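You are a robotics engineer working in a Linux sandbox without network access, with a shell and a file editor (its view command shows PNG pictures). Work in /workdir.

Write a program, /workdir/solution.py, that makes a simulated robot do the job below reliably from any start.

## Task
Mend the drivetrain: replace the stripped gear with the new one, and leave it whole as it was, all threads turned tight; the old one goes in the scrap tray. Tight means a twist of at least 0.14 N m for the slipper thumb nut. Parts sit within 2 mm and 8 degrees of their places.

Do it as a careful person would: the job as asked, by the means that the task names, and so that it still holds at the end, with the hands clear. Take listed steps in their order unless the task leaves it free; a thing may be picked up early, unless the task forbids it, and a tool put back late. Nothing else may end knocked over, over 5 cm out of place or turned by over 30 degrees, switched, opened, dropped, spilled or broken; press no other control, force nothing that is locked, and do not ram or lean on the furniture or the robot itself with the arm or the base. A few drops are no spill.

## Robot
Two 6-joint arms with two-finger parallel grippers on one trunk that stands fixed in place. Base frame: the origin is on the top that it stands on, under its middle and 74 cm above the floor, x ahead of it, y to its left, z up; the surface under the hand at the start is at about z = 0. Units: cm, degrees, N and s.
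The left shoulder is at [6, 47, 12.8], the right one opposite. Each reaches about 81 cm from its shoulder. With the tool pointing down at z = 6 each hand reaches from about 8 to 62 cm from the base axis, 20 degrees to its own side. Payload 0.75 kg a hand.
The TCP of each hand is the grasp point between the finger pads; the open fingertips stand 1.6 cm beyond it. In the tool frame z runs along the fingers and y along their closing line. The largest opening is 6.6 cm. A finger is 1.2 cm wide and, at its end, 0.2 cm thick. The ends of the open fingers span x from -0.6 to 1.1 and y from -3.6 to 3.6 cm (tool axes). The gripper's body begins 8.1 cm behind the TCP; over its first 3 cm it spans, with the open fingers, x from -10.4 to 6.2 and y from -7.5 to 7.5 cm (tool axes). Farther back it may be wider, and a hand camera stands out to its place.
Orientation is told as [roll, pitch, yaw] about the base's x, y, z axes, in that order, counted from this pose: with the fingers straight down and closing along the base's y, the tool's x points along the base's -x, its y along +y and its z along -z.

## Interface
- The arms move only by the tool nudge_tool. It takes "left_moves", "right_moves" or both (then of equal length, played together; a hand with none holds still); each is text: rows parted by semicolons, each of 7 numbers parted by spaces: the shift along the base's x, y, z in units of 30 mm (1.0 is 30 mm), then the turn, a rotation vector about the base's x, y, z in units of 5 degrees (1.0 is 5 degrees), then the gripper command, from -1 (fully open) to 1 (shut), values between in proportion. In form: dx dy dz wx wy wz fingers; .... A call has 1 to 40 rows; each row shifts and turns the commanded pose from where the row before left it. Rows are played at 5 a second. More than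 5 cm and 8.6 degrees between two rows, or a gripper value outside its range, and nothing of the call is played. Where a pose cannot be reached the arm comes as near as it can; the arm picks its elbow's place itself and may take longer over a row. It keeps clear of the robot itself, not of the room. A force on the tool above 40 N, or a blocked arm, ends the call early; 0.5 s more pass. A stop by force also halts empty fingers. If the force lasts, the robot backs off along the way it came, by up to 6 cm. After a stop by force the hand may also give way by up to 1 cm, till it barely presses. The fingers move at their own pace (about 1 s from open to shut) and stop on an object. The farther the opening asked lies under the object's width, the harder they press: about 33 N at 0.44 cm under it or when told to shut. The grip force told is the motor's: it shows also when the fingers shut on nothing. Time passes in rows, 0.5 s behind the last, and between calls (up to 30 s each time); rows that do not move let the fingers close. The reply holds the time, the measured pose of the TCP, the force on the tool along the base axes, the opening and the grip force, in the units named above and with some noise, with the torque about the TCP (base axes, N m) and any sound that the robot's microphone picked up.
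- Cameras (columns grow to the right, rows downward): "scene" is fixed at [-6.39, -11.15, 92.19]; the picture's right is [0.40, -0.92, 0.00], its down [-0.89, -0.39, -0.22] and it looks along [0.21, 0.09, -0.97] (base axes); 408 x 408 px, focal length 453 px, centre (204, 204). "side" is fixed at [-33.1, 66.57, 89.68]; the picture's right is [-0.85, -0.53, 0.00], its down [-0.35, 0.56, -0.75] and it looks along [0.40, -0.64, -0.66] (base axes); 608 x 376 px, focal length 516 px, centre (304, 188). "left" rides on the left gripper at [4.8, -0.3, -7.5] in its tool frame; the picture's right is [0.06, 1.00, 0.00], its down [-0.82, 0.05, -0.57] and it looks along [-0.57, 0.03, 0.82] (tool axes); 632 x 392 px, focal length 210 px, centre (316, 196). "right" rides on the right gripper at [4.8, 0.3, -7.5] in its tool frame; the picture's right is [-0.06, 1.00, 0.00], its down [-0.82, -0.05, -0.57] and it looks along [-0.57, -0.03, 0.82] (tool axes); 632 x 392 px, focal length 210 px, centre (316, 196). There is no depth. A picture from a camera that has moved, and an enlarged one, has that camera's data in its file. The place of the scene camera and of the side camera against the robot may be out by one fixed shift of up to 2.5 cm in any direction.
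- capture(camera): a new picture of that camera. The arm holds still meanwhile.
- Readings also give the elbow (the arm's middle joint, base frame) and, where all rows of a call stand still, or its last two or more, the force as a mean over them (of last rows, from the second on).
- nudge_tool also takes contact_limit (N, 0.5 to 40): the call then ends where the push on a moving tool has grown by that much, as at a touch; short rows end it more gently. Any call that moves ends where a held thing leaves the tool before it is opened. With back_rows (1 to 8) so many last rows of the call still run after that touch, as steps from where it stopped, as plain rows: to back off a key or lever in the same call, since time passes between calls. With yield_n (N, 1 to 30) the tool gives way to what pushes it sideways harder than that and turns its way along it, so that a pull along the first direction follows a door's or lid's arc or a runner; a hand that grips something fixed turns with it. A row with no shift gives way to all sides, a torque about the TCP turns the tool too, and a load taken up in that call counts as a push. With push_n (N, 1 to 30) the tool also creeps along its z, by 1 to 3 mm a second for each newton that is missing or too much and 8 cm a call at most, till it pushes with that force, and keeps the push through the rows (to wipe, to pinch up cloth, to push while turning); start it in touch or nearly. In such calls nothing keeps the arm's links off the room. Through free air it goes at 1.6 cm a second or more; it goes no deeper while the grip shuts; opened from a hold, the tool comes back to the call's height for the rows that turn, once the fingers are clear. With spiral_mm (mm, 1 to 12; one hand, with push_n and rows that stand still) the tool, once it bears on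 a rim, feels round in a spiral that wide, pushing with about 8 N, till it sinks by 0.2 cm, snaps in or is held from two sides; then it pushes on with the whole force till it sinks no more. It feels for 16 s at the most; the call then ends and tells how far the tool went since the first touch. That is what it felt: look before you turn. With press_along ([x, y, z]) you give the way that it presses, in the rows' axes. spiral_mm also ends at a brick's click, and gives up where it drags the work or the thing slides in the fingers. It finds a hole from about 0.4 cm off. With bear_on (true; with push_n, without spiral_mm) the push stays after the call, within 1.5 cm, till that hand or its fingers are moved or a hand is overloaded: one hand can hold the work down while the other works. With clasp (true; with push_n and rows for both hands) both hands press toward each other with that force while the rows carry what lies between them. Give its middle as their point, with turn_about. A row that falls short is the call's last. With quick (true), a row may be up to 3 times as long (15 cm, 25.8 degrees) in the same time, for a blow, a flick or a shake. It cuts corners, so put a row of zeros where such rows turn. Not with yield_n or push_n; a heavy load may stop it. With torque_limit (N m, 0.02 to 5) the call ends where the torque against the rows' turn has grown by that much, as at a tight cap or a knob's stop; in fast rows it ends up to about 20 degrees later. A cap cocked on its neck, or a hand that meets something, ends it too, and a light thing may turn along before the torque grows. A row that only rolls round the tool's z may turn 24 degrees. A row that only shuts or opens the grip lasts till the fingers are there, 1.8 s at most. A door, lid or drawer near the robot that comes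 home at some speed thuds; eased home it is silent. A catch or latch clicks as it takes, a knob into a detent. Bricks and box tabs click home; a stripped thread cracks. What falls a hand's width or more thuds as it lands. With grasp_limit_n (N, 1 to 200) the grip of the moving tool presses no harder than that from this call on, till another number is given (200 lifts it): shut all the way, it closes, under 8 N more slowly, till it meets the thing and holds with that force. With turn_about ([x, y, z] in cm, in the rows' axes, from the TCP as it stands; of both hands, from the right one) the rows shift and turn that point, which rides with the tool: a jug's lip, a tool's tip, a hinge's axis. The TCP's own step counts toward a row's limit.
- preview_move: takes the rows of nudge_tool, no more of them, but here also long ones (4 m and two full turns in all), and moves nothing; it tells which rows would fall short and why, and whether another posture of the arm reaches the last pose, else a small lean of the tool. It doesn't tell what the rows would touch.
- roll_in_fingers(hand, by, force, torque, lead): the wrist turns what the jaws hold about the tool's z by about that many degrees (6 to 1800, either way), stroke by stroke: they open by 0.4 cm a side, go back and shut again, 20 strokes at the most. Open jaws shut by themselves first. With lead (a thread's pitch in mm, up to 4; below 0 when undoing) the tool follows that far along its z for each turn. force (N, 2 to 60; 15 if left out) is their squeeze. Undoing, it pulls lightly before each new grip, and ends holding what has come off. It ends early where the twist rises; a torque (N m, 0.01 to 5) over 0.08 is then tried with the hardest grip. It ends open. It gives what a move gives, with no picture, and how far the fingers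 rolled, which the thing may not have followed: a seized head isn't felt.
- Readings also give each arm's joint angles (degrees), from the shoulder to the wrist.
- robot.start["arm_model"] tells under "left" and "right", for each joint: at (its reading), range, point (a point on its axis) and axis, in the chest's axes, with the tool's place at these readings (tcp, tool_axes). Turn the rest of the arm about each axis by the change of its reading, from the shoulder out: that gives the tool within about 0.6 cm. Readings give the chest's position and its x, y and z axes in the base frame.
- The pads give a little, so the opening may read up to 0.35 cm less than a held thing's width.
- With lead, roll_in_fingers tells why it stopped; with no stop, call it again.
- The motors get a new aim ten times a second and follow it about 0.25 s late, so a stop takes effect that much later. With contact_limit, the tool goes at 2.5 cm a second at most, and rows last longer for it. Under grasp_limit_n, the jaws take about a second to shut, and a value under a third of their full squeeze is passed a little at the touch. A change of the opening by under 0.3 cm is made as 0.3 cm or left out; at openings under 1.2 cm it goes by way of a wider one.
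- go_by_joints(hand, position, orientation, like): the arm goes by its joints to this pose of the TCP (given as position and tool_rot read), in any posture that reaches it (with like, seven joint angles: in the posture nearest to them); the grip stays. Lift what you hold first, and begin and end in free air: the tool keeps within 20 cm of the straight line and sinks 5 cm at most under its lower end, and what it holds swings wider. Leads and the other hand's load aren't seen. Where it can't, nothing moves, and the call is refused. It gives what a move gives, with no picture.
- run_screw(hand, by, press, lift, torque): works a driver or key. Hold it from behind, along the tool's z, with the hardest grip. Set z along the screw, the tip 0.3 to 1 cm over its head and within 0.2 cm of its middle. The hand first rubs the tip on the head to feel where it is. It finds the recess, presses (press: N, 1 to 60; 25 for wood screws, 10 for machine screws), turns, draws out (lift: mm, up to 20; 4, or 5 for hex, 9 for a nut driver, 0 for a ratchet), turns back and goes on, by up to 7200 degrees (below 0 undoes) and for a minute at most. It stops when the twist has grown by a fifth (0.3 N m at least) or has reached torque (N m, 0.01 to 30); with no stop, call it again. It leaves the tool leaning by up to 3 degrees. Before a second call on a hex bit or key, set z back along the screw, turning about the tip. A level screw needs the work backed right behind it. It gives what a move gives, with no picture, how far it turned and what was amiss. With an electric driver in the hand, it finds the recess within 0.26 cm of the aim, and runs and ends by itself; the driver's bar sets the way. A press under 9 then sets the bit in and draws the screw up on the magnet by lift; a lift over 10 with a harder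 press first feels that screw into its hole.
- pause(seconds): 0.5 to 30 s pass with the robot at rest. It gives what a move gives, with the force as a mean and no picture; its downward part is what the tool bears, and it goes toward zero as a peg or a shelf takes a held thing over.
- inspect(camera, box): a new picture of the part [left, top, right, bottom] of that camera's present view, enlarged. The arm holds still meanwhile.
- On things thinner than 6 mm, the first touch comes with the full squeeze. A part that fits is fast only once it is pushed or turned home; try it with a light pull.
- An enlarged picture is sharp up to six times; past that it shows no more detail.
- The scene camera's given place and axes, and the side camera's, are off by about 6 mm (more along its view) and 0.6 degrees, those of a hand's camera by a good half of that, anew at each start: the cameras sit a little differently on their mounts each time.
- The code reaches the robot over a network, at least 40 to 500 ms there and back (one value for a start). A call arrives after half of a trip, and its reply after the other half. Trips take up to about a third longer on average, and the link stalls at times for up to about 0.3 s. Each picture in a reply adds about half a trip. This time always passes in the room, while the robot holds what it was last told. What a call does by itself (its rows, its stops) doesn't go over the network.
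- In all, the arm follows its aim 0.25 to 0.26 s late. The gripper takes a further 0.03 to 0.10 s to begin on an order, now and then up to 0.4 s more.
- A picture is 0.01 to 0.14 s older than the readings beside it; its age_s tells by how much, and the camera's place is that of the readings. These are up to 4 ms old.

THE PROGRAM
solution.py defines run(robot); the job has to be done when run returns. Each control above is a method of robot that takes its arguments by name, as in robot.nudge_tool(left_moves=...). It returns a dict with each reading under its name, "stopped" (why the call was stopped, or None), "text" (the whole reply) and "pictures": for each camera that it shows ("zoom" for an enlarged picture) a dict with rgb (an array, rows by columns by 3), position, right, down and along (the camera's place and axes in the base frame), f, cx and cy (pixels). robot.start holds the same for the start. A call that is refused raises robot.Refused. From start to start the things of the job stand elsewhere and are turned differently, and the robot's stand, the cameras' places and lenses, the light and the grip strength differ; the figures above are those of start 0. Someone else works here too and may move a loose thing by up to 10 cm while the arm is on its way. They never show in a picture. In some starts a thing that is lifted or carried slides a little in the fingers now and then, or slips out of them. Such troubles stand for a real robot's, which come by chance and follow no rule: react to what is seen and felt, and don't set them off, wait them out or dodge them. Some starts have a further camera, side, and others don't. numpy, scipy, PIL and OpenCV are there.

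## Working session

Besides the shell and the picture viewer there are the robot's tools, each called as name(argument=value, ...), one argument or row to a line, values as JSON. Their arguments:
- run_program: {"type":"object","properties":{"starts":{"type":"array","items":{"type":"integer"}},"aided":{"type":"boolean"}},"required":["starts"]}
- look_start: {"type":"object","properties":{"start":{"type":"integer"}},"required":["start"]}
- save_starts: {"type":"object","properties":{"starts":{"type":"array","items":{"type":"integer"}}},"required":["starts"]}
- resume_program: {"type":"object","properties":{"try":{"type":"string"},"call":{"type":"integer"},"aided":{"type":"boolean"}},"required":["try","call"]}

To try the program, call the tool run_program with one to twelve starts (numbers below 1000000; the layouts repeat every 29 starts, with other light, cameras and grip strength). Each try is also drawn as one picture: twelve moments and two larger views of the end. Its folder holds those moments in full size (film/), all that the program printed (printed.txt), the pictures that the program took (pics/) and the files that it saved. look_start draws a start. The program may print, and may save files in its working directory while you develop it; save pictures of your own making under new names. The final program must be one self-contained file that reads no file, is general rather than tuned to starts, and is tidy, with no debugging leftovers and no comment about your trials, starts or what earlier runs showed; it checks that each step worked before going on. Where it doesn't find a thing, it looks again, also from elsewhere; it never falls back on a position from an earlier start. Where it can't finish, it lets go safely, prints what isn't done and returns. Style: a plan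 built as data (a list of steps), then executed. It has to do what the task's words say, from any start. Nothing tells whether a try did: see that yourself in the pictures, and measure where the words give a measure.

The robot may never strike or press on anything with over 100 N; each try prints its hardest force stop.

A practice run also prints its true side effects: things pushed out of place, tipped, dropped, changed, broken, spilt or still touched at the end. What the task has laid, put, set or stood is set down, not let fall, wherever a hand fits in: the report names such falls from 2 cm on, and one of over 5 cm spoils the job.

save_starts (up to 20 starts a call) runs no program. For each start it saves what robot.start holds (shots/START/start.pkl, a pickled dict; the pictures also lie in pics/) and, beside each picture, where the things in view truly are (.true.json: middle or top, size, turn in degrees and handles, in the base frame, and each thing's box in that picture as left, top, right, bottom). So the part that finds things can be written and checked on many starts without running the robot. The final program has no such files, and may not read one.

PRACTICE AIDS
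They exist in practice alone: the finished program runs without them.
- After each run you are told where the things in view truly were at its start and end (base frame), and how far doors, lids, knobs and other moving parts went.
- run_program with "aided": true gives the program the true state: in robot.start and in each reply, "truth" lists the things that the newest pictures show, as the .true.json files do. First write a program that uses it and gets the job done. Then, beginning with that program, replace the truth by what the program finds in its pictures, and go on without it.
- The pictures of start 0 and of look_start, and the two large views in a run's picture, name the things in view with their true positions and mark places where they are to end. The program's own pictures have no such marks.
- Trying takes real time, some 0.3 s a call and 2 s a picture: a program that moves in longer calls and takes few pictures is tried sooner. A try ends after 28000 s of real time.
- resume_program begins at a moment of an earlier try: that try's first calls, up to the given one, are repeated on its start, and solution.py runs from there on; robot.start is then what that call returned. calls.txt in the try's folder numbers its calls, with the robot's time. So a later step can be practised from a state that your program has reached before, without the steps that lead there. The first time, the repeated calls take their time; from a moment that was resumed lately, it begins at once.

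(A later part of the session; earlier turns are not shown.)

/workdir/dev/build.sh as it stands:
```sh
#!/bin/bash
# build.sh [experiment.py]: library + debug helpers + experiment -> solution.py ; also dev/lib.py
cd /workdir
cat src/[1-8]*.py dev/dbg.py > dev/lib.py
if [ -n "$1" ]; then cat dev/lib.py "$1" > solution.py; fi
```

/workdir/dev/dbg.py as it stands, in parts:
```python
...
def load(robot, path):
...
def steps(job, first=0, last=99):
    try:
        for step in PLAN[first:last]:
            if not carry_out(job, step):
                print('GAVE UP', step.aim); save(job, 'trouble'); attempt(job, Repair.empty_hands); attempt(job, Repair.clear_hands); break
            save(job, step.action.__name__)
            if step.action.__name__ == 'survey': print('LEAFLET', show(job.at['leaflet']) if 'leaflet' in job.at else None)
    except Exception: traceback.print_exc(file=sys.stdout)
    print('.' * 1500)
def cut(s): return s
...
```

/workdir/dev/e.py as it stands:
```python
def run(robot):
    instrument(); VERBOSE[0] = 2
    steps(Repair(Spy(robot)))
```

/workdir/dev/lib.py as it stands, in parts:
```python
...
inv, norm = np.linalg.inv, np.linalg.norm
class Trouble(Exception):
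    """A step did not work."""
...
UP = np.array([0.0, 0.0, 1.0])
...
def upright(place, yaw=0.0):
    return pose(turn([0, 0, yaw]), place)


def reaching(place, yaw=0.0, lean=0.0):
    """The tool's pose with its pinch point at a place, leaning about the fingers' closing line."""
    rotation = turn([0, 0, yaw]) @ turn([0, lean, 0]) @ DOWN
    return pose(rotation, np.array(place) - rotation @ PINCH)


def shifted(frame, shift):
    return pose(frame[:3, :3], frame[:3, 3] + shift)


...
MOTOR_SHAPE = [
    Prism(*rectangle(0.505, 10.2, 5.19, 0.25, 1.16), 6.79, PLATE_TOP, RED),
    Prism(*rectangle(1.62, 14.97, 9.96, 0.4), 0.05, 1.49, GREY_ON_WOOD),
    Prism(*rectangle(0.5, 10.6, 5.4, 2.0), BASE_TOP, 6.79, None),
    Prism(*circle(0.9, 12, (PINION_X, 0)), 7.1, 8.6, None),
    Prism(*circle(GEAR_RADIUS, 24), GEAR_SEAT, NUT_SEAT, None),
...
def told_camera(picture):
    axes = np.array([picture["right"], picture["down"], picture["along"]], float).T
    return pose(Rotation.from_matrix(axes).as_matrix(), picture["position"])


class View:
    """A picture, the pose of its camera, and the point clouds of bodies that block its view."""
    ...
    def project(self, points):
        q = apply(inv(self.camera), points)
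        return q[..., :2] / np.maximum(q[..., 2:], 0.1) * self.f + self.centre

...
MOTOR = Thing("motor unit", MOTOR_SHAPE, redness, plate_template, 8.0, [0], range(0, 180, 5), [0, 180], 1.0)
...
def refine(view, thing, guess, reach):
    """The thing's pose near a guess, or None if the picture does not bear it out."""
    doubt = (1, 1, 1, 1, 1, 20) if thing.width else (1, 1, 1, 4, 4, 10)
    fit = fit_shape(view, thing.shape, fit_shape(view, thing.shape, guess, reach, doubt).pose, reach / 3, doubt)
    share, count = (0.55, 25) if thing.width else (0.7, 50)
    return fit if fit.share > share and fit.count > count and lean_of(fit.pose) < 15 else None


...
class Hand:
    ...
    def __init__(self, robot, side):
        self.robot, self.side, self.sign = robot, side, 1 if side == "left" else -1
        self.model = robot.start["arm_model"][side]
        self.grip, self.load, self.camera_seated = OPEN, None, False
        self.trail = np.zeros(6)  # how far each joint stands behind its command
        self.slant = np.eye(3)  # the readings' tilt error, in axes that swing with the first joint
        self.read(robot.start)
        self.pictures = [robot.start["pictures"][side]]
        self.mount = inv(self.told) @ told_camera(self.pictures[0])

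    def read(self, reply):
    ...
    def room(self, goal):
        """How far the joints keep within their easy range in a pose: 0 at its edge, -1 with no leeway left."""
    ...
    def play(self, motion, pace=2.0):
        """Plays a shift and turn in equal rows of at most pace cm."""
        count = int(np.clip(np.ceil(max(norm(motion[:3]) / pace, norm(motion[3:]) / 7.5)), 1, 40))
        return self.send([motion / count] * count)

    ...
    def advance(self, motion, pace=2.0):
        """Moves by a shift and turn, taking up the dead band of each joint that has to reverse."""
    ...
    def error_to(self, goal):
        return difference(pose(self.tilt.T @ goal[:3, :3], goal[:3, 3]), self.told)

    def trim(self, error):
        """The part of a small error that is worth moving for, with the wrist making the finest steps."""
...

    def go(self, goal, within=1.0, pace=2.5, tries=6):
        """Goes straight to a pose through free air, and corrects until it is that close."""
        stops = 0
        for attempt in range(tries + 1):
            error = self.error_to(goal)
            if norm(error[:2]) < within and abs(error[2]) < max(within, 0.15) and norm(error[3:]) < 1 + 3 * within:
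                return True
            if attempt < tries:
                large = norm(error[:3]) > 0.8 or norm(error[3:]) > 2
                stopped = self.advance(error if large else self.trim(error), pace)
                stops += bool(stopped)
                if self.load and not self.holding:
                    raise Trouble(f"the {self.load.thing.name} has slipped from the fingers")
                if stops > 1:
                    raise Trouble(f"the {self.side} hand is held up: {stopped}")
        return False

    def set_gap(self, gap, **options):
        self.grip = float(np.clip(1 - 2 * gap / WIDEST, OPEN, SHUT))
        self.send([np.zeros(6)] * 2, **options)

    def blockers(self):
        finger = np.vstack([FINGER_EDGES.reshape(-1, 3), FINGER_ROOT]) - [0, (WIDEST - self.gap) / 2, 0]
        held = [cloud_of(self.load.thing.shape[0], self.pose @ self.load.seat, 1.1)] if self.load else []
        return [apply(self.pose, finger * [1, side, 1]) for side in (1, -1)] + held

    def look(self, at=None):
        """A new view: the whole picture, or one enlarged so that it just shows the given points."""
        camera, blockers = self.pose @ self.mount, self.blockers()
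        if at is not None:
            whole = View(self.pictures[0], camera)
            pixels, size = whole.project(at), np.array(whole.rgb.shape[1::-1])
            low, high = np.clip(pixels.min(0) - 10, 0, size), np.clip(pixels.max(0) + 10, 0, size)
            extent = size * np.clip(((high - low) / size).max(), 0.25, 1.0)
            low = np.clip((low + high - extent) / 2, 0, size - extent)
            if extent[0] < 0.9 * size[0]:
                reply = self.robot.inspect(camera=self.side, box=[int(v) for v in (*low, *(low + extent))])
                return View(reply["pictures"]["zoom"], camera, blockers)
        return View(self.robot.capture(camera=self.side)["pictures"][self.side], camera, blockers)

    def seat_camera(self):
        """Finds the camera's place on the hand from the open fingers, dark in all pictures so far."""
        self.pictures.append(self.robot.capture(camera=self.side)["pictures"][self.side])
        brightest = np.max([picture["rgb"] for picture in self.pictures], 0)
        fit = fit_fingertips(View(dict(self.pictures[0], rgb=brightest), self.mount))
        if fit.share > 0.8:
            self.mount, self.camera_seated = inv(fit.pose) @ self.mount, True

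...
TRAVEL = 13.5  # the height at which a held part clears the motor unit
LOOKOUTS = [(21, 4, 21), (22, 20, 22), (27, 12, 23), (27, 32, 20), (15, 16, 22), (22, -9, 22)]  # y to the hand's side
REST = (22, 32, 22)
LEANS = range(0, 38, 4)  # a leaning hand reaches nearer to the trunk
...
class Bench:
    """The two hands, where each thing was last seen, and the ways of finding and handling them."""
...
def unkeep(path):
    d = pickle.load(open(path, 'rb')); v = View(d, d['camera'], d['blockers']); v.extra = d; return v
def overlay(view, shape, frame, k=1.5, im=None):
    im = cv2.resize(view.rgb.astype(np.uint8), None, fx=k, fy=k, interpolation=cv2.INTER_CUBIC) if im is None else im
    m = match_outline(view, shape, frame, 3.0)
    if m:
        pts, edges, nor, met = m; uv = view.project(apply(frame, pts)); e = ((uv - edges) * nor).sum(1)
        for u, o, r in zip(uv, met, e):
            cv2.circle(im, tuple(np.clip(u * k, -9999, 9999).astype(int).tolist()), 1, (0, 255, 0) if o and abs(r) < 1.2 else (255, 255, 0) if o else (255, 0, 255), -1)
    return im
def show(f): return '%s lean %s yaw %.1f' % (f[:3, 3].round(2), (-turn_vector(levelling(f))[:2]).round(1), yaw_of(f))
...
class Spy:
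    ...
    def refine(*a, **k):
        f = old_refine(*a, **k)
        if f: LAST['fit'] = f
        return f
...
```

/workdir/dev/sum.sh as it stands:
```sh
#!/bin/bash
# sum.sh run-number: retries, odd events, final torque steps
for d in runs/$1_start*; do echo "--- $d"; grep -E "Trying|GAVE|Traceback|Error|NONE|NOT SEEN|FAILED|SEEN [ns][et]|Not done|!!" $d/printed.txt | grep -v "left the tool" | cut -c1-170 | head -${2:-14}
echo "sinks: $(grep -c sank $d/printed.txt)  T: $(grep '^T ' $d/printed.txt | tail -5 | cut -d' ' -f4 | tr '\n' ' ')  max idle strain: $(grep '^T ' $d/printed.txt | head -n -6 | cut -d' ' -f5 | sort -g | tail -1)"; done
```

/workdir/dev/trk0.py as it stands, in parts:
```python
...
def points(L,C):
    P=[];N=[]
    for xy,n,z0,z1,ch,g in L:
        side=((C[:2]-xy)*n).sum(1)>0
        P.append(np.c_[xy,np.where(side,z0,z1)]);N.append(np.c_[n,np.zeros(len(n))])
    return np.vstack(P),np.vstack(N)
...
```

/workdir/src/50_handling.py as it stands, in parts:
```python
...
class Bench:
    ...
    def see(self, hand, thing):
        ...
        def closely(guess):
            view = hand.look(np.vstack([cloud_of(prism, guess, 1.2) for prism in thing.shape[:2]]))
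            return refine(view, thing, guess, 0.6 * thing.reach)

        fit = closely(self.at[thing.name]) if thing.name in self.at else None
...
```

```bash
cd /workdir && sed -i "s/print('.' \* 1500)/print('.' * 2600)/" dev/dbg.py && grep -n "out of reach" -B3 runs/034_start4/printed.txt | head -8 | cut -c1-250; cat > dev/q.py <<'E'
import sys,pickle; sys.path.insert(0,'dev')
from lib import *
class R: pass
for s in (4,9,0):
    r=R(); r.start=pickle.load(open('shots/%d/start.pkl'%s,'rb')); b=Bench(r)
    print('start',s,r.start['arm_model']['left']['point'][0], r.start['chest position'])
    for h in (b.left,):
        for p in LOOKOUTS+[(22,-4,18),(22,-6,16),(20,-4,20),(20,0,20),(26,-4,24)]:
            P=np.array(p)*[1,h.sign,1]
            print(p,[round(h.room(reaching(P,0,l)),1) for l in LEANS])
E
python3 dev/q.py; dev/sum.sh 034 8 | cut -c1-200
```

```text
228-  SEEN stripped gear on scrap tray [-0.05   0.3    0.187]
229-===== scrap_old_gear c202 t344 
230-   go r [ 22.  -32.   23.1] in 1.0 n 1  [ 0.13 -0.17 -0.05 -1.1  -0.2  -0.31]
231:  !! c204 None None ['left hand out of reach, approached as far as the arm can: row 14 (row 14: joint 5 at its end (1 is at the shoulder); short by 0.3 cm and 0.0 degrees)']
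232:  !! c205 None None ['left hand out of reach, approached as far as the arm can: row 1 (row 1: the arm is stretched; short by 1.9 cm and 1.0 degrees)']
233:Trying to fit the new gear: the left hand is held up: out of reach.
234:  !! c206 None None ['left hand out of reach, approached as far as the arm can: row 1 (row 1: the arm is stretched; short by 2.0 cm and 1.0 degrees)']
235:  !! c207 None None ['left hand out of reach, approached as far as the arm can: row 1 (row 1: the arm is stretched; short by 1.9 cm and 1.0 degrees)']
start 4 [6.0, 47.0, -4.8] [-0.02, 0.01, 12.81]
(21, 4, 21) [0.6, 0.5, 0.4, 0.3, 0.1, -0.1, -0.3, -0.5, -0.7, -0.9]
(22, 20, 22) [1.6, 1.3, 1.1, 0.9, 0.6, 0.4, 0.2, -0.1, -0.3, -0.5]
(27, 12, 23) [1.0, 0.7, 0.4, 0.2, -0.1, -0.4, -0.6, -0.9, -1.1, -1.4]
(27, 32, 20) [1.9, 1.6, 1.3, 1.0, 0.7, 0.4, 0.1, -0.2, -0.5, -0.7]
(15, 16, 22) [0.1, 1.4, 1.3, 1.1, 1.0, 0.8, 0.6, 0.5, 0.3, 0.1]
(22, -9, 22) [-9.0, -9.0, -9.0, -9.0, -9.0, -9.0, -9.0, -9.0, -9.0, -9.0]
(22, -4, 18) [-1.5, -1.8, -2.2, -2.9, -9.0, -2.9, -9.0, -9.0, -9.0, -9.0]
(22, -6, 16) [-2.4, -9.0, -9.0, -9.0, -9.0, -9.0, -9.0, -9.0, -9.0, -9.0]
(20, -4, 20) [-1.8, -2.2, -9.0, -9.0, -9.0, -3.0, -9.0, -9.0, -9.0, -9.0]
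(20, 0, 20) [-0.1, -0.3, -0.4, -0.5, -0.6, -0.8, -0.9, -1.0, -1.1, -1.2]
(26, -4, 24) [-9.0, -9.0, -9.0, -9.0, -9.0, -9.0, -9.0, -9.0, -9.0, -9.0]
start 9 [6.0, 47.0, -4.8] [-0.02, -0.0, 12.79]
(21, 4, 21) [0.6, 0.5, 0.4, 0.3, 0.1, -0.1, -0.3, -0.5, -0.7, -0.9]
(22, 20, 22) [1.6, 1.3, 1.1, 0.9, 0.6, 0.4, 0.2, -0.1, -0.3, -0.5]
(27, 12, 23) [1.0, 0.7, 0.4, 0.2, -0.1, -0.4, -0.6, -0.9, -1.1, -1.4]
(27, 32, 20) [1.9, 1.6, 1.3, 1.0, 0.7, 0.4, 0.1, -0.2, -0.5, -0.7]
(15, 16, 22) [0.1, 1.4, 1.3, 1.1, 1.0, 0.8, 0.6, 0.4, 0.3, 0.1]
(22, -9, 22) [-9.0, -9.0, -9.0, -9.0, -9.0, -9.0, -9.0, -9.0, -9.0, -9.0]
(22, -4, 18) [-1.5, -1.8, -2.2, -9.0, -9.0, -2.9, -9.0, -9.0, -2.9, -9.0]
(22, -6, 16) [-2.4, -9.0, -9.0, -9.0, -9.0, -9.0, -9.0, -9.0, -9.0, -9.0]
(20, -4, 20) [-1.8, -2.2, -2.9, -9.0, -9.0, -9.0, -9.0, -9.0, -9.0, -9.0]
(20, 0, 20) [-0.1, -0.3, -0.4, -0.5, -0.6, -0.8, -0.9, -1.0, -1.1, -1.2]
(26, -4, 24) [-9.0, -9.0, -9.0, -9.0, -9.0, -9.0, -9.0, -9.0, -9.0, -9.0]
start 0 [6.0, 47.0, -4.8] [-0.0, 0.0, 12.81]
(21, 4, 21) [0.6, 0.5, 0.4, 0.3, 0.1, -0.1, -0.3, -0.5, -0.7, -0.9]
(22, 20, 22) [1.6, 1.3, 1.1, 0.9, 0.6, 0.4, 0.2, -0.1, -0.3, -0.5]
(27, 12, 23) [1.0, 0.7, 0.4, 0.2, -0.1, -0.4, -0.6, -0.9, -1.1, -1.4]
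(27, 32, 20) [1.9, 1.6, 1.3, 1.0, 0.7, 0.4, 0.1, -0.2, -0.5, -0.7]
(15, 16, 22) [0.1, 1.3, 1.3, 1.1, 1.0, 0.8, 0.6, 0.5, 0.3, 0.1]
(22, -9, 22) [-9.0, -9.0, -9.0, -9.0, -9.0, -9.0, -9.0, -9.0, -9.0, -9.0]
(22, -4, 18) [-1.5, -1.8, -2.2, -9.0, -2.9, -9.0, -9.0, -9.0, -9.0, -9.0]
(22, -6, 16) [-2.4, -2.9, -9.0, -9.0, -2.9, -9.0, -9.0, -9.0, -9.0, -9.0]
(20, -4, 20) [-1.8, -2.2, -2.9, -2.9, -9.0, -2.9, -9.0, -9.0, -9.0, -9.0]
(20, 0, 20) [-0.1, -0.3, -0.4, -0.5, -0.6, -0.8, -0.9, -1.0, -1.1, -1.2]
(26, -4, 24) [-9.0, -9.0, -9.0, -9.0, -9.0, -9.0, -9.0, -9.0, -9.0, -9.0]
--- runs/034_start13
  SEEN stripped gear on scrap tray [-0.172  0.321  0.293]
   go l [15.8 23.8  2.8] in 0.08 n 6 FAILED [-0.13  0.08 -0.15  0.52  0.53 -0.2 ]
  SEEN new gear on motor unit [-0.054  0.01   7.514]
  see v061 r nut WIDE NONE tilt [-2.6 -1.7]
   go r [20.5 -0.4 11.4] in 0.048 n 6 FAILED [ 0.17  0.    0.04  0.2   0.09 -0.04]
   go r [20.3 -0.4 11.9] in 0.048 n 6 FAILED [-0.    0.05  0.39  0.5  -0.38  0.32]
  !! c336 stopped in row 1 (right hand): the force on the tool passed its limit at 40 N (the readings are from after the stop); the commanded pose is now the measured one
   go r [20.3 -0.5 12. ] in 0.048 n 6 FAILED [ 0.16  0.03  0.48  0.77 -0.38  0.17]
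sinks: 4  T: 0.15 -0.05 0.15 0.26 0.29   max idle strain: 0.00
--- runs/034_start14
  SEEN stripped gear on scrap tray [-0.17   0.233  0.291]
   go l [21.3  0.1 10.5] in 0.048 n 6 FAILED [-0.04  0.04 -0.16  0.21  0.16  0.28]
  SEEN new gear on motor unit [-0.001 -0.03   7.522]
   go r [20.9  0.7 11.5] in 0.048 n 6 FAILED [-0.04  0.03  0.1   0.2  -0.07  0.02]
sinks: 4  T: 0.19 0.02 0.15 0.23 0.30   max idle strain: 0.00
--- runs/034_start2
  SEEN stripped gear on scrap tray [0.    0.317 0.257]
   go l [20.  3. 10.] in 0.048 n 6 FAILED [-0.02  0.06  0.02  0.17 -0.15  0.09]
  SEEN new gear on motor unit [0.016 0.007 7.55 ]
   go r [20.1  4.  11.5] in 0.048 n 6 FAILED [-0.    0.17  0.07  0.45  0.19 -0.52]
   go r [20.1  4.  11.4] in 0.048 n 6 FAILED [-0.08 -0.19 -0.02  0.06  0.31  0.11]
sinks: 5  T: 0.06 0.13 0.14 0.23 0.37   max idle strain: 0.00
--- runs/034_start3
  SEEN stripped gear on scrap tray [-0.342  0.383  0.283]
  SEEN new gear on motor unit [ 0.03  -0.027  7.579]
  see v073 r motor unit WIDE NONE tilt [0.2 4.7]
sinks: 4  T: 0.14 -0.03 0.20 0.28 0.40   max idle strain: 0.00
--- runs/034_start4
  SEEN stripped gear on scrap tray [-0.05   0.3    0.187]
  !! c204 None None ['left hand out of reach, approached as far as the arm can: row 14 (row 14: joint 5 at its end (1 is at the shoulder); short by 0.3 cm and 0.0 degrees
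  !! c205 None None ['left hand out of reach, approached as far as the arm can: row 1 (row 1: the arm is stretched; short by 1.9 cm and 1.0 degrees)']
Trying to fit the new gear: the left hand is held up: out of reach.
  !! c206 None None ['left hand out of reach, approached as far as the arm can: row 1 (row 1: the arm is stretched; short by 2.0 cm and 1.0 degrees)']
  !! c207 None None ['left hand out of reach, approached as far as the arm can: row 1 (row 1: the arm is stretched; short by 1.9 cm and 1.0 degrees)']
Trying to fit the new gear: the left hand is held up: out of reach.
  !! c208 None None ['left hand out of reach, approached as far as the arm can: row 1 (row 1: joint 5 at its end (1 is at the shoulder); short by 1.9 cm and 1.0 degrees)'
sinks: 2  T:   max idle strain: 
--- runs/034_start7
  SEEN stripped gear on scrap tray [-0.11   1.044  0.301]
  !! c212 None None ['left hand out of reach, approached as far as the arm can: row 15 (row 15: joint 5 at its end (1 is at the shoulder); short by 2.7 cm and 1.0 degrees
  !! c213 None None ['left hand out of reach, approached as far as the arm can: row 1 (row 1: joint 5 at its end (1 is at the shoulder); short by 1.9 cm and 1.0 degrees)'
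Trying to fit the new gear: the left hand is held up: out of reach.
  !! c214 None None ['left hand out of reach, approached as far as the arm can: row 1 (row 1: joint 5 at its end (1 is at the shoulder); short by 1.9 cm and 1.0 degrees)'
  !! c215 None None ['left hand out of reach, approached as far as the arm can: row 1 (row 1: joint 5 at its end (1 is at the shoulder); short by 1.9 cm and 1.0 degrees)'
Trying to fit the new gear: the left hand is held up: out of reach.
  !! c216 None None ['left hand out of reach, approached as far as the arm can: row 1 (row 1: joint 5 at its end (1 is at the shoulder); short by 1.9 cm and 1.0 degrees)'
sinks: 2  T:   max idle strain: 
--- runs/034_start8
  SEEN stripped gear on scrap tray [-0.069  0.578  0.24 ]
  SEEN new gear on motor unit [-0.024 -0.035  7.554]
   go r [15.6  2.2 11. ] in 0.048 n 6 FAILED [ 0.01  0.06  0.1   0.29 -0.08 -0.08]
  !! c376 None None ["right hand out of reach, approached as far as the arm can: row 11 (row 11: the arm would meet the robot's body; short by 0.0 cm and 6.0 degrees)"]
  !! c378 None None ["right hand out of reach, approached as far as the arm can: row 3 (row 3: the arm would meet the robot's body; short by 0.3 cm and 0.0 degrees)"]
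sinks: 4  T: 0.08 0.11 0.10 0.25 0.36   max idle strain: 0.00
--- runs/034_start9
  SEEN stripped gear on scrap tray [-0.043  1.252  0.283]
  !! c213 None None ['left hand out of reach, approached as far as the arm can: row 14 (row 14: joint 5 at its end (1 is at the shoulder); short by 0.3 cm and 0.0 degrees
  !! c214 None None ['left hand out of reach, approached as far as the arm can: row 1 (row 1: the arm is stretched; short by 2.0 cm and 1.0 degrees)']
Trying to fit the new gear: the left hand is held up: out of reach.
  !! c215 None None ['left hand out of reach, approached as far as the arm can: row 1 (row 1: the arm is stretched; short by 2.0 cm and 1.0 degrees)']
  !! c216 None None ['left hand out of reach, approached as far as the arm can: row 1 (row 1: the arm is stretched; short by 1.8 cm and 1.0 degrees)']
Trying to fit the new gear: the left hand is held up: out of reach.
  !! c217 None None ['left hand out of reach, approached as far as the arm can: row 1 (row 1: the arm is stretched; short by 1.9 cm and 1.0 degrees)']
sinks: 2  T:   max idle strain: 
```

```bash
cd /workdir && n=$(grep -n "===== fit_new_gear" runs/034_start13/printed.txt | cut -d: -f1); sed -n "$((n+1)),$((n+75))p" runs/034_start13/printed.txt | cut -c1-190
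```

```text
c277 t471 rise 2.70 l [20.52   0.36  13.634] yaw 86.3 lean 14.2 J1 72.1 F [ 0. -2. -6.] Mz 0.01 gap 6.58 
   go l [22.  32.  23.1] in 1.0 n 2  [-0.05  0.05  0.27 -0.64 -0.56  0.34]
  stroke (20, -90, 15)
c280 t478 gap r [ 22.245 -31.806  22.47 ] yaw 0.1 lean 0.8 J1 40.2 F [-2. -2. -2.] Mz 0.0 gap 4.03 
   go r [ 22.3 -38.1  14.5] in 1.0 n 1  [ 0.48  0.18  0.19  1.17 -2.33  0.08]
  see v059 r nut [ 21.94 -38.11   0.07] lean [-0.6  1.3] yaw -15.1 share 1.00 60 tilt [-2.6 -1.7]
   go r [ 22.3 -38.2   6. ] in 0.4 n 1  [-0.05 -0.16  0.07  0.08 -0.25  0.24]
  see v061 r nut WIDE NONE tilt [-2.6 -1.7]
c286 t485 rise 8.64 r [ 22.105 -37.874  13.694] yaw -20.2 lean 19.7 J1 13.8 F [ 2.  0. -5.] Mz -0.07 gap 4.03 sli[22.7, -44.5, 0.7] y-40 t0
   go r [ 27.4 -32.   21. ] in 1.0 n 1  [-0.23 -0.02  0.57 -0.08 -0.07  0.06]
  see v064 r nut WIDE [ 22.23 -44.37   0.23] lean [ 0.1 -0.7] yaw -11.5 share 1.00 49 tilt [-2.1 -2.2]
   go r [ 22.6 -44.5  14.5] in 1.0 n 1  [ 0.17 -0.22 -0.4   1.03 -0.61 -0.27]
  see v065 r nut [ 22.81 -44.08  -0.1 ] lean [-0.1 -0.4] yaw -9.0 share 1.00 60 tilt [-2.9 -1. ]
   go r [ 23.2 -44.2   5.8] in 0.4 n 1  [ 0.22  0.18  0.17 -0.16 -0.78  0.08]
  see v066 r nut [ 22.85 -44.06   0.2 ] lean [-0.6  0.5] yaw -9.1 share 1.00 64 tilt [-2.9 -1. ]
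   go r [ 23.2 -44.2   3.6] in 0.12 n 1  [0.02 0.06 0.04 0.04 0.12 0.22]
  see v067 r nut [ 22.83 -44.09   0.2 ] lean [-1.2  1.1] yaw -9.0 share 1.00 63 tilt [-2.9 -1. ]
   go r [ 23.2 -44.2   2.1] in 0.08 n 3  [ 0.    0.06 -0.07 -0.24  0.42 -0.43]
  see v068 r nut [ 22.85 -44.07   0.19] lean [-1.2  1.4] yaw -9.1 share 1.00 63 tilt [-2.9 -1. ]
c301 t501 gap r [ 22.835 -44.149   1.124] yaw -19.7 lean 19.6 J1 -1.5 F [ 5. -1.  0.] Mz -0.03 gap 1.96 sli[22.7, -44.6, 0.7] y-39 t0
  grasp nut [-0.02  0.08 -0.93] lean [-1.7  0.9] yaw 10.6 gap 1.96
c302 t503 rise 1.50 r [ 22.849 -44.079   2.662] yaw -19.7 lean 18.6 J1 -1.3 F [ 1. -0. -8.] Mz -0.11 gap 1.96 sli[22.7, -44.5, 2.2] y-39 t1
  load v069 nut [-0.02 -0.04 -0.93] lean [-2.   0.4] yaw 10.8 share 0.98 62 gap 1.96 sli[22.7, -44.5, 2.3] y-39 t1
  stroke (20, -90, 25)
c304 t505 rise 10.84 r [ 23.1   -44.074  13.433] yaw -19.7 lean 18.9 J1 -1.5 F [ 1. -1. -6.] Mz 0.0 gap 1.96 sli[23.0, -44.6, 13.0] y-40 t1
   go r [20.9  0.2 14.5] in 1.0 n 2  [-0.19 -0.04  0.   -0.11  0.22  0.14]
  see v070 r motor unit [20.19 -0.51  0.27] lean [-0.  0.] yaw -84.0 share 0.94 145 tilt [-0.1 -2.5]
  load v071 nut [-0.02 -0.01 -0.94] lean [-1.   0.7] yaw 10.8 share 0.98 61 gap 1.96 sli[20.7, 0.5, 12.9] y3 t2
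   go r [20.5 -0.4 12.3] in 0.12 n 2  [ 0.01  0.05  0.01 -0.27 -0.02 -0.08]
  load v072 nut [ 0.02 -0.01 -0.94] lean [-0.2 -0.8] yaw 10.6 share 0.98 63 gap 1.96 sli[20.2, -0.2, 10.7] y4 t2
  see v073 r motor unit [20.17 -0.48  0.2 ] lean [0. 0.] yaw -84.4 share 0.96 135 tilt [-0.1 -2.6]
   go r [20.5 -0.4 11.7] in 0.048 n 5  [-0.02  0.02  0.02 -0.24 -0.11 -0.08]
  load v074 nut [ 0.    0.01 -0.94] lean [ 0.6 -0.2] yaw 10.7 share 1.00 64 gap 1.96 sli[20.2, -0.1, 10.1] y4 t2
  see v075 r motor unit [20.17 -0.54 -0.13] lean [0. 0.] yaw -84.6 share 0.94 132 tilt [-0.1 -2.4]
   go r [20.5 -0.4 11.4] in 0.048 n 6 FAILED [ 0.17  0.    0.04  0.2   0.09 -0.04]
  load v076 nut [ 0.23 -0.02 -1.04] lean [-1.  -0.1] yaw 10.6 share 0.95 59 gap 1.96 mot[20.4, -1.7, 4.5] y-83 t0 sli[20.2, -0.1, 9.7] y6 t0 new[20.2, -0.2, 8.0] y-22 t0
  see v077 r motor unit [20.19 -0.47  0.27] lean [0. 0.] yaw -84.2 share 0.96 126 tilt [-0.  -2.2]
   go r [20.3 -0.4 11.9] in 0.048 n 6 FAILED [-0.    0.05  0.39  0.5  -0.38  0.32]
  load v078 nut [ 0.2   0.   -1.07] lean [-0.3  0.9] yaw 10.6 share 0.95 59 gap 1.96 mot[20.4, -1.8, 4.6] y-83 t0 sli[20.2, -0.2, 9.7] y5 t0 new[20.2, -0.2, 8.1] y-22 t0
  see v079 r motor unit [20.18 -0.54  0.37] lean [-0.  0.] yaw -84.4 share 0.97 127 tilt [-0.5 -2.6]
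  !! c336 stopped in row 1 (right hand): the force on the tool passed its limit at 40 N (the readings are from after the stop); the commanded pose is now the measured one None []
   go r [20.3 -0.5 12. ] in 0.048 n 6 FAILED [ 0.16  0.03  0.48  0.77 -0.38  0.17]
  load v080 nut [ 0.21 -0.02 -1.19] lean [-1.3  0.7] yaw 10.6 share 0.93 57 gap 1.96 mot[20.2, -1.8, 4.5] y-82 t0 sli[20.0, -0.3, 9.7] y5 t0 new[20.0, -0.3, 8.0] y-21 t0
  see v081 r motor unit [20.01 -0.58  0.3 ] lean [-0.  0.] yaw -83.0 share 0.95 123 tilt [-0.2 -2.6]
c344 t551 step -0.15 r [19.812 -0.681 10.472] yaw 24.5 lean 19.2 J1 66.2 F [ 6. 14.  9.] Mz 0.05 gap 1.96 
c345 t552 step -0.15 r [19.815 -0.675 10.461] yaw 24.4 lean 19.2 J1 66.2 F [ 6. 13. 10.] Mz 0.1 gap 1.96 
c346 t553 step -0.15 r [19.817 -0.676 10.449] yaw 24.3 lean 19.2 J1 66.2 F [ 6. 14. 10.] Mz 0.11 gap 1.99 
c347 t554 sank True in 4 r [19.819 -0.675 10.449] yaw 24.4 lean 19.2 J1 66.2 F [ 4. 11.  6.] Mz 0.09 gap 1.99 
c348 t558 twist -114 r [20.125 -0.454 10.071] yaw -90.6 lean 19.2 J1 71.2 F [ 8. 22. -2.] Mz 0.06 gap 1.99 sli[20.0, -0.3, 9.7] y-110 t0
c349 t560 gap r [20.12  -0.688 10.08 ] yaw -90.5 lean 19.2 J1 71.2 F [ 6. 15. -2.] Mz -0.02 gap 2.07 sli[20.0, -0.3, 9.6] y-111 t0
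  !! c350 stopped in row 8 (right hand): the held thing left the tool; the commanded pose is now the measured one None []
c350 t563 rise 2.00 r [19.867 -0.712 11.856] yaw -89.9 lean 19.2 J1 71.6 F [-0. -2. -2.] Mz -0.03 gap 0.0 
c351 t565 gap r [19.804 -0.756 11.865] yaw -89.9 lean 16.0 J1 71.6 F [-3. -8. -2.] Mz -0.02 gap 4.0 
  COMES AWAY False undone 5.93
  see v082 r motor unit [20.09 -0.67 -0.06] lean [0. 0.] yaw -83.9 share 0.92 178 tilt [-0.3 -3.2]
  see v083 r nut [20.09 -0.7   8.88] lean [-0.5  0.2] yaw -80.3 share 1.00 60 tilt [-0.3 -3.2]
  SEEN nut on motor unit [ 0.025 -0.002  8.942]
===== start_nut c353 t565 
c354 t570 twist 115 r [19.937 -0.823 12.075] yaw 24.1 lean 17.9 J1 65.8 F [ -7. -14.  -3.] Mz -0.1 gap 4.0 
  see v084 r motor unit [19.99 -0.59  0.27] lean [0. 0.] yaw -83.1 share 0.97 152 tilt [-0.2 -2.6]
   go r [20.3 -0.4 11. ] in 0.15 n 1  [ 0.02  0.02 -0.03 -0.03 -0.24 -0.27]
c357 t574 gap r [20.019 -0.569  9.916] yaw 25.4 lean 20.0 J1 66.6 F [3. 5. 5.] Mz 0.07 gap 2.1 
  grasp nut [-0.04 -0.   -0.67] lean [-0. -0.] yaw -108.5 gap 2.1
c358 t576 twist -29 r [20.04  -0.504  9.954] yaw -3.3 lean 20.0 J1 64.5 F [10. 18.  2.] Mz 0.08 gap 2.1 sli[20.0, -0.3, 9.6] y-139 t0
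c359 t578 twist -29 r [20.058 -0.492  9.899] yaw -32.8 lean 20.0 J1 64.2 F [ 8. 20. -2.] Mz 0.11 gap 2.1 sli[20.0, -0.3, 9.6] y-169 t0
c360 t580 twist -28 r [20.105 -0.529  9.805] yaw -61.4 lean 20.0 J1 65.9 F [ 7. 21. -3.] Mz 0.05 gap 2.1 sli[20.0, -0.3, 9.6] y163 t0
c361 t582 twist -29 r [20.138 -0.673  9.64 ] yaw -90.1 lean 20.0 J1 69.7 F [ 6. 18. -3.] Mz 0.01 gap 2.1 sli[20.0, -0.3, 9.6] y134 t0
c362 t583 gap r [20.133 -0.667  9.862] yaw -90.3 lean 17.6 J1 69.7 F [ 4. 13. -3.] Mz -0.02 gap 4.0 
c363 t587 twist 115 r [20.386 -0.619 10.092] yaw 24.5 lean 19.4 J1 66.2 F [ -7. -16.  -2.] Mz -0.1 gap 4.0 
  see v085 r motor unit [19.98 -0.6   0.22] lean [ 0. -0.] yaw -83.2 share 0.96 143 tilt [-0.1 -2.6]
   go r [20.3 -0.4 10.9] in 0.15 n 1  [-0.06  0.07 -0.09 -0.03  0.04 -0.14]
c366 t591 gap r [19.957 -0.597  9.977] yaw 25.3 lean 20.1 J1 66.6 F [-0. -1.  3.] Mz -0.01 gap 1.96 sli[20.0, -0.3, 9.6] y136 t0
  grasp nut [ 0.02 -0.01 -0.81] lean [0. 0.] yaw -108.5 gap 1.96
c367 t593 twist -29 r [19.948 -0.519 10.012] yaw -3.4 lean 20.1 J1 64.7 F [ 7. 17.  2.] Mz 0.13 gap 1.96 sli[20.0, -0.3, 9.6] y108 t0
c368 t594 twist -29 r [19.98  -0.452  9.969] yaw -32.8 lean 20.1 J1 64.3 F [ 8. 20. -2.] Mz 0.11 gap 1.96 sli[20.0, -0.3, 9.6] y79 t0
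```

```bash
cd /workdir && cat > dev/q.py <<'E'
import sys; sys.path.insert(0,'dev')
from lib import *
import glob
d='runs/034_start13/'
ims=[]
for n,fr in ((73,upright([20.19,-0.51,0.27],-84)),(75,upright([20.17,-0.48,0.2],-84.4))):
    v=unkeep(glob.glob(d+'v%03d_*.pkl'%n)[0]); print(v.f, v.camera[:3,3])
    for dz in (0,-0.3,0.3):
        f=refine(v,MOTOR,shifted(fr,dz*UP),0.6); print(f and (show(f.pose),f.share,f.count))
    f=refine(v,MOTOR,fr,0.6)
    ims.append(overlay(v,MOTOR_SHAPE,f.pose if f else fr,1.25))
cv2.imwrite('dev/m.png',np.hstack(ims)[...,::-1])
E
python3 dev/q.py
```

```text
391.9 [18.54  -1.045 20.586]
('[20.15 -0.48  0.2 ] lean [-0.   0.1] yaw -84.4', 0.9574468085106383, 135)
('[20.15 -0.48  0.2 ] lean [-0.   0.1] yaw -84.4', 0.9574468085106383, 135)
('[20.15 -0.48  0.2 ] lean [-0.   0.1] yaw -84.4', 0.9574468085106383, 135)
382.4 [18.69  -0.993 20.077]
('[20.19 -0.55 -0.13] lean [-0.  -0.1] yaw -84.6', 0.9361702127659575, 132)
('[20.19 -0.55 -0.13] lean [-0.1 -0.1] yaw -84.6', 0.9361702127659575, 132)
('[20.19 -0.55 -0.13] lean [-0.  -0.1] yaw -84.6', 0.9361702127659575, 132)
```

View /workdir/dev/m.png

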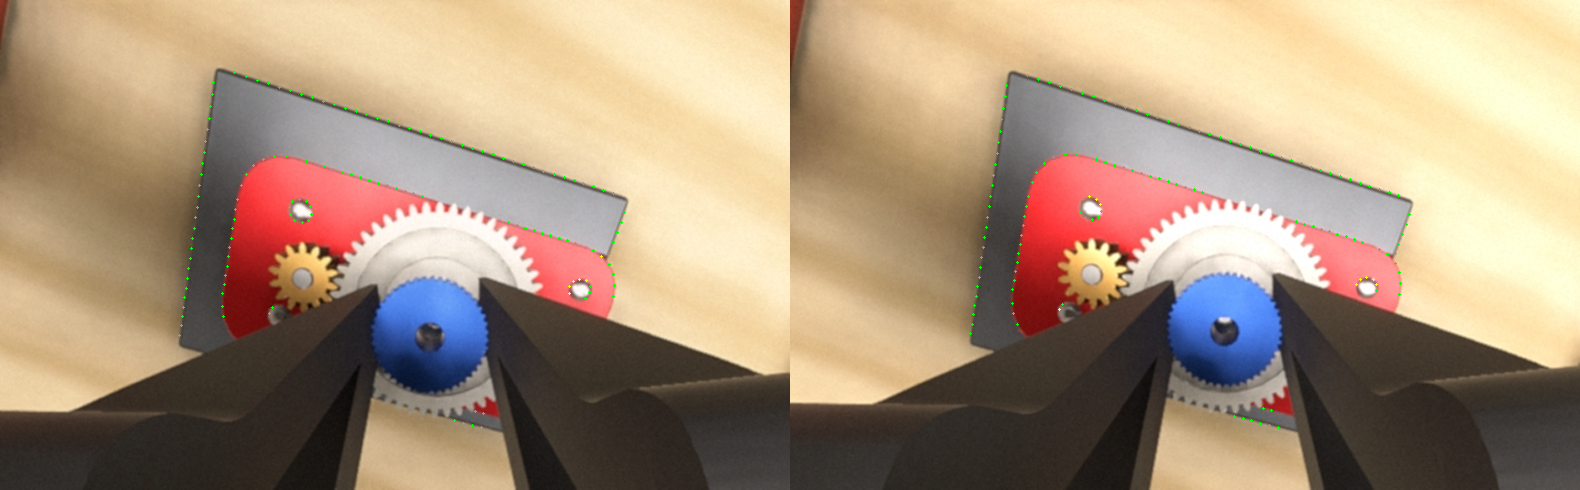

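```bash
cd /workdir && cat > dev/q.py <<'E'
import sys; sys.path.insert(0,'dev')
from lib import *
import glob
d='runs/034_start13/'
for n in range(72,80):
    v=unkeep(glob.glob(d+'v%03d_*.pkl'%n)[0]); print(n,v.f,v.centre, v.camera[:3,3], v.extra['tool'][:3,3], [ (t['name'][:3],t.get('centre')) for t in v.extra['truth'] if t['name'] in ('motor unit','slipper thumb nut')])
E
python3 dev/q.py; sed -n 308,322p runs/034_start13/calls.txt | cut -c1-260; ls runs/034_start13/pics | tail -3
```

```text
72 839.7 [340. 292.] [18.54  -1.045 20.586] [20.52 -0.44 12.24] [('mot', [20.3, -1.7, 4.5]), ('sli', [20.2, -0.2, 10.7])]
73 391.9 [353.3 309.9] [18.54  -1.045 20.586] [20.52 -0.44 12.24] [('mot', [20.3, -1.7, 4.5]), ('sli', [20.2, -0.2, 10.7])]
74 839.7 [340. 292.] [18.69  -0.993 20.077] [20.53 -0.37 11.7 ] [('mot', [20.3, -1.7, 4.5]), ('sli', [20.2, -0.1, 10.1])]
75 382.4 [357.  304.4] [18.69  -0.993 20.077] [20.53 -0.37 11.7 ] [('mot', [20.3, -1.7, 4.5]), ('sli', [20.2, -0.1, 10.5])]
76 839.7 [340. 292.] [18.472 -0.915 19.739] [20.34 -0.41 11.36] [('mot', [20.4, -1.7, 4.5]), ('sli', [20.2, -0.1, 9.7])]
77 384.5 [353.6 300.4] [18.472 -0.915 19.739] [20.34 -0.41 11.36] [('mot', [20.4, -1.7, 4.5]), ('sli', [20.2, -0.1, 9.7])]
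78 839.7 [336. 272.] [18.608 -1.041 19.905] [20.34 -0.49 11.5 ] [('mot', [20.4, -1.8, 4.6]), ('sli', [20.2, -0.2, 9.7])]
79 384.5 [356.3 294.9] [18.608 -1.041 19.905] [20.34 -0.49 11.5 ] [('mot', [20.4, -1.8, 4.6]), ('sli', [20.2, -0.2, 9.7])]
308 512.0 s inspect
309 513.9 s nudge_tool
310 515.2 s nudge_tool
311 515.5 s inspect
312 516.1 s inspect
313 518.0 s nudge_tool
314 519.2 s nudge_tool
315 520.7 s nudge_tool
316 521.7 s nudge_tool
317 523.0 s nudge_tool
318 523.4 s inspect
319 524.0 s inspect
320 525.3 s nudge_tool
321 526.5 s nudge_tool
322 527.8 s nudge_tool
603_zoom.png
604_zoom.json
604_zoom.png
```

```bash
cd /workdir && ls runs/034_start13/pics | grep json | sed -n 1,400p | tr '\n' ' ' | cut -c1-1500; python3 - <<'E'
import json,glob,numpy as np
for d in sorted(glob.glob('/workdir/runs/034_start*')):
    fs=sorted(glob.glob(d+'/pics/*_zoom.json')); prev=None; out=[]
    for f in fs:
        if 'true' in f: continue
        j=json.load(open(f)); n=int(f.split('/')[-1].split('_')[0]); p=np.array(j['position'])
        if prev and n==prev[0]+1 and 0.04<np.linalg.norm(p-prev[1])<3: out.append((n,(p-prev[1]).round(2).tolist()))
        prev=(n,p)
    print(d,out)
print(j)
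E
```

```text
000_left.json 000_right.json 000_scene.json 000_side.json 002_left.json 005_left.json 007_right.json 010_right.json 011_scene.json 014_right.json 016_right.json 018_right.json 022_zoom.json 025_zoom.json 033_zoom.json 041_zoom.json 049_zoom.json 057_zoom.json 065_zoom.json 073_zoom.json 081_zoom.json 089_zoom.json 097_zoom.json 104_zoom.json 111_zoom.json 118_zoom.json 126_zoom.json 133_zoom.json 142_zoom.json 149_zoom.json 156_zoom.json 167_zoom.json 176_zoom.json 186_zoom.json 194_zoom.json 198_right.json 201_zoom.json 216_zoom.json 221_zoom.json 225_zoom.json 228_zoom.json 232_zoom.json 236_zoom.json 238_zoom.json 239_zoom.json 257_zoom.json 258_zoom.json 263_zoom.json 264_left.json 267_left.json 268_zoom.json 270_zoom.json 272_zoom.json 275_zoom.json 283_zoom.json 286_zoom.json 289_zoom.json 290_zoom.json 294_zoom.json 295_zoom.json 297_zoom.json 298_zoom.json 300_zoom.json 301_zoom.json 314_zoom.json 317_zoom.json 318_zoom.json 325_zoom.json 327_zoom.json 328_right.json 331_zoom.json 332_right.json 333_zoom.json 335_zoom.json 337_zoom.json 339_zoom.json 343_zoom.json 346_zoom.json 351_zoom.json 352_zoom.json 355_zoom.json 356_zoom.json 362_zoom.json 363_zoom.json 370_zoom.json 371_zoom.json 379_zoom.json 380_zoom.json 387_zoom.json 388_zoom.json 398_zoom.json 399_zoom.json 401_zoom.json 410_zoom.json 420_zoom.json 429_zoom.json 442_zoom.json 451_zoom.json 461_zoom.json 470_zoom.json 480_zoom.json 490_zoom.json 500_zoom.json 509_zoom.json 522_zoom.json 531_zoom.json 541_z
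/workdir/runs/034_start13 [(363, [0.03, 0.04, 0.38])]
/workdir/runs/034_start14 [(272, [0.03, 0.0, -0.04]), (311, [0.0, -0.01, 0.04])]
/workdir/runs/034_start2 []
/workdir/runs/034_start3 [(316, [0.04, 0.01, -0.01])]
/workdir/runs/034_start4 []
/workdir/runs/034_start7 []
/workdir/runs/034_start8 [(296, [0.01, 0.01, -0.04])]
/workdir/runs/034_start9 []
{'position': [12.24, -26.63, 23.45], 'right': [0.3651, 0.9296, 0.0489], 'down': [0.9301, -0.3666, 0.0254], 'along': [0.0416, 0.0361, -0.9985], 'f': 839.7, 'cx': 332.0, 'cy': 280.0, 'age_s': 0.036}
```

```bash
cd /workdir && grep -n "WIDE NONE" -B7 -A8 runs/034_start3/printed.txt | cut -c1-190; grep -n "robot's body" -B4 -A3 runs/034_start8/printed.txt | cut -c1-250
```

```text
343-c314 t451 gap r [ 23.803 -38.009   0.348] yaw -20.3 lean 20.2 J1 18.0 F [0. 1. 0.] Mz -0.09 gap 1.95 sli[24.1, -37.6, 0.7] y-47 t1
344-  grasp nut [ 0.13  0.06 -0.7 ] lean [-0.9  1. ] yaw -3.3 gap 1.95
345-c315 t452 rise 1.50 r [ 23.934 -38.127   2.004] yaw -20.2 lean 19.2 J1 17.9 F [-1.  0. -9.] Mz -0.1 gap 1.95 sli[24.2, -37.7, 2.4] y-47 t0
346-  load v071 nut [ 0.22 -0.03 -0.7 ] lean [-1.  1.] yaw -3.1 share 1.00 61 gap 1.95 
347-  stroke (20, -75, 30)
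348-c317 t455 rise 11.50 r [ 24.144 -37.967  13.354] yaw -20.2 lean 18.7 J1 18.0 F [-0. -1. -8.] Mz -0.07 gap 1.95 sli[24.3, -37.4, 13.8] y-45 t2
349-   go r [17.  -1.3 14.5] in 1.0 n 2  [-0.13 -0.03  0.04  0.81  0.08  0.06]
350:  see v073 r motor unit WIDE NONE tilt [0.2 4.7]
351-   go r [21.4 -4.  22. ] in 1.0 n 1  [-0.15 -0.16  0.01 -0.68  1.13  0.13]
352-  see v075 r motor unit WIDE [16.94 -0.29 -0.56] lean [0. 0.] yaw -78.0 share 1.00 198 tilt [1.1 4.7]
353-  stroke (20, -70, 30)
354-   go r [17.2 -0.1 14.5] in 1.0 n 1  [ 0.2   0.22 -0.12  0.84 -0.8  -0.  ]
355-  see v076 r motor unit [16.89 -0.21 -0.48] lean [-0.  0.] yaw -77.4 share 1.00 132 tilt [0.2 4.9]
356-  load v077 nut [ 0.21 -0.04 -0.71] lean [-1.6  1.4] yaw -3.1 share 0.90 55 gap 1.95 sli[17.0, -1.1, 14.0] y7 t1
357-   go r [17.  -0.2 11.3] in 0.12 n 2  [ 0.06  0.07  0.1   0.04  0.08 -0.28]
358-  load v078 nut [ 0.23 -0.01 -0.68] lean [ 0.3 -0.1] yaw -3.2 share 0.93 56 gap 1.95 sli[16.9, -1.0, 10.6] y7 t2
390-c372 t478 step -0.15 r [15.185  2.147  9.448] yaw 0.6 lean 23.8 J1 71.5 F [ -5. -16.  -1.] Mz -0.08 gap 1.96 sli[15.3, 1.7, 9.7] y-68 t0
391-c373 t478 step -0.15 r [15.177  2.149  9.438] yaw 0.5 lean 23.8 J1 71.5 F [ 5. 15.  1.] Mz 0.09 gap 1.96 
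392-c374 t479 step -0.15 r [15.179  2.14   9.437] yaw 0.1 lean 23.8 J1 71.5 F [ 5. 14.  5.] Mz 0.17 gap 1.96 
393-c375 t480 sank True in 7 r [15.179  2.14   9.437] yaw 0.1 lean 23.8 J1 71.5 F [ 4.  8. -1.] Mz 0.14 gap 1.96 
394:  !! c376 None None ["right hand out of reach, approached as far as the arm can: row 11 (row 11: the arm would meet the robot's body; short by 0.0 cm and 6.0 degrees)"]
395-c376 t483 twist -75 r [14.997  2.401  9.896] yaw -69.7 lean 23.8 J1 76.7 F [ 4. 12.  4.] Mz 0.04 gap 1.97 sli[15.3, 1.7, 9.7] y-139 t0
396-c377 t484 gap r [14.994  2.4    9.895] yaw -69.7 lean 23.8 J1 76.9 F [ 2. 11. -0.] Mz 0.02 gap 2.02 
397:  !! c378 None None ["right hand out of reach, approached as far as the arm can: row 3 (row 3: the arm would meet the robot's body; short by 0.3 cm and 0.0 degrees)"]
398-c378 t485 rise 2.00 r [14.994  2.39   9.905] yaw -69.7 lean 23.8 J1 76.9 F [ 0.  3. -5.] Mz -0.08 gap 2.02 
399-c379 t486 rise 0.70 r [15.133  2.174 10.129] yaw -69.5 lean 23.8 J1 76.8 F [ 1.  6. -8.] Mz -0.01 gap 2.04 
400-  !! c380 stopped in row 2 (right hand): the held thing left the tool; the commanded pose is now the measured one None []
```

```bash
cd /workdir && cat > dev/q.py <<'E'
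import sys,pickle; sys.path.insert(0,'dev')
from lib import *
import glob
d='runs/034_start3/'
g=pickle.load(open(d+'fit_new_gear.state','rb'))['job']['at']['motor unit']; print(show(g))
v=unkeep(glob.glob(d+'v072_*.pkl')[0])
for r in (0.6,1.0,1.3,1.8):
    f=refine(v,MOTOR,g,r); print(r,f and (show(f.pose),f.share,f.count))
E
python3 dev/q.py; python3 - <<'E'
p='/workdir/src/40_hand.py'; s=open(p).read()
a=s.index('    def go(self'); b=s.index('    def set_gap')
s=s[:a]+'''    def go(self, goal, within=1.0, pace=2.5, tries=6):
        """Goes straight to a pose through free air, and corrects until it is that close or is held back."""
        stops, unmet = 0, np.zeros(3)
        for attempt in range(tries + 1):
            error = self.error_to(goal)
            if norm(error[:2]) < within and abs(error[2]) < max(within, 0.15) and norm(error[3:]) < 1 + 3 * within:
                return True
            if norm(unmet) > 0.8:
                self.play(np.r_[-unmet, 0, 0, 0])
                break
            if attempt < tries:
                fine = norm(error[:3]) < 0.8 and norm(error[3:]) < 2
                motion, before = self.trim(error) if fine else error, self.told[:3, 3]
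                stopped = self.advance(motion, pace)
                stops += bool(stopped)
                unmet = (unmet + motion[:3] - (self.told[:3, 3] - before)) * (fine and not stopped)
                if self.load and not self.holding:
                    raise Trouble(f"the {self.load.thing.name} has slipped from the fingers")
                if stops > 1:
                    raise Trouble(f"the {self.side} hand is held up: {stopped}")
        return False

'''+s[b:]
a=s.index('    def look(self'); b=s.index('    def seat_camera')
s=s[:a]+'''    def look(self, at=None):
        """A new view: the whole picture, or one enlarged so that it just shows the given points."""
        whole = View(self.pictures[0], self.pose @ self.mount)
        size = np.array(whole.rgb.shape[1::-1])
        pixels = np.array([(0, 0), size]) if at is None else whole.project(at)
        low, high = np.clip(pixels.min(0) - 10, 0, size), np.clip(pixels.max(0) + 10, 0, size)
        extent = size * np.clip(((high - low) / size).max(), 0.25, 1.0)
        low = np.clip((low + high - extent) / 2, 0, size - extent)
        if extent[0] < 0.9 * size[0]:
            picture = self.robot.inspect(camera=self.side, box=[int(v) for v in (*low, *(low + extent))])["pictures"]["zoom"]
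        else:
            picture = self.robot.capture(camera=self.side)["pictures"][self.side]
        self.told = told_camera(picture) @ inv(self.told_mount)
        return View(picture, self.pose @ self.mount, self.blockers())

'''+s[b:]
s=s.replace("self.mount = inv(self.told) @ told_camera(self.pictures[0])","self.mount = self.told_mount = inv(self.told) @ told_camera(self.pictures[0])")
open(p,'w').write(s)
p='/workdir/src/50_handling.py'; s=open(p).read()
s=s.replace("(15, 16, 22), (22, -9, 22)]","(15, 16, 22), (24, 42, 20)]")
open(p,'w').write(s)
E
```

```text
[16.65 -1.52  0.58] lean [ 0. -0.] yaw -75.7
0.6 None
1.0 ('[16.98 -0.18 -0.47] lean [ 0.1 -0.3] yaw -77.3', 1.0, 125)
1.3 ('[16.98 -0.18 -0.47] lean [ 0.1 -0.3] yaw -77.3', 1.0, 125)
1.8 ('[16.98 -0.18 -0.47] lean [ 0.1 -0.3] yaw -77.3', 1.0, 125)
```

```bash
cd /workdir && python3 - <<'E'
p='/workdir/src/50_handling.py'; s=open(p).read()
s=s.replace("            return refine(view, thing, guess, 0.6 * thing.reach)\n","            return refine(view, thing, guess, 0.6 * thing.reach) or refine(view, thing, guess, 1.4 * thing.reach)\n")
open(p,'w').write(s)
E
dev/build.sh dev/e.py
```

```text
(no output)
```

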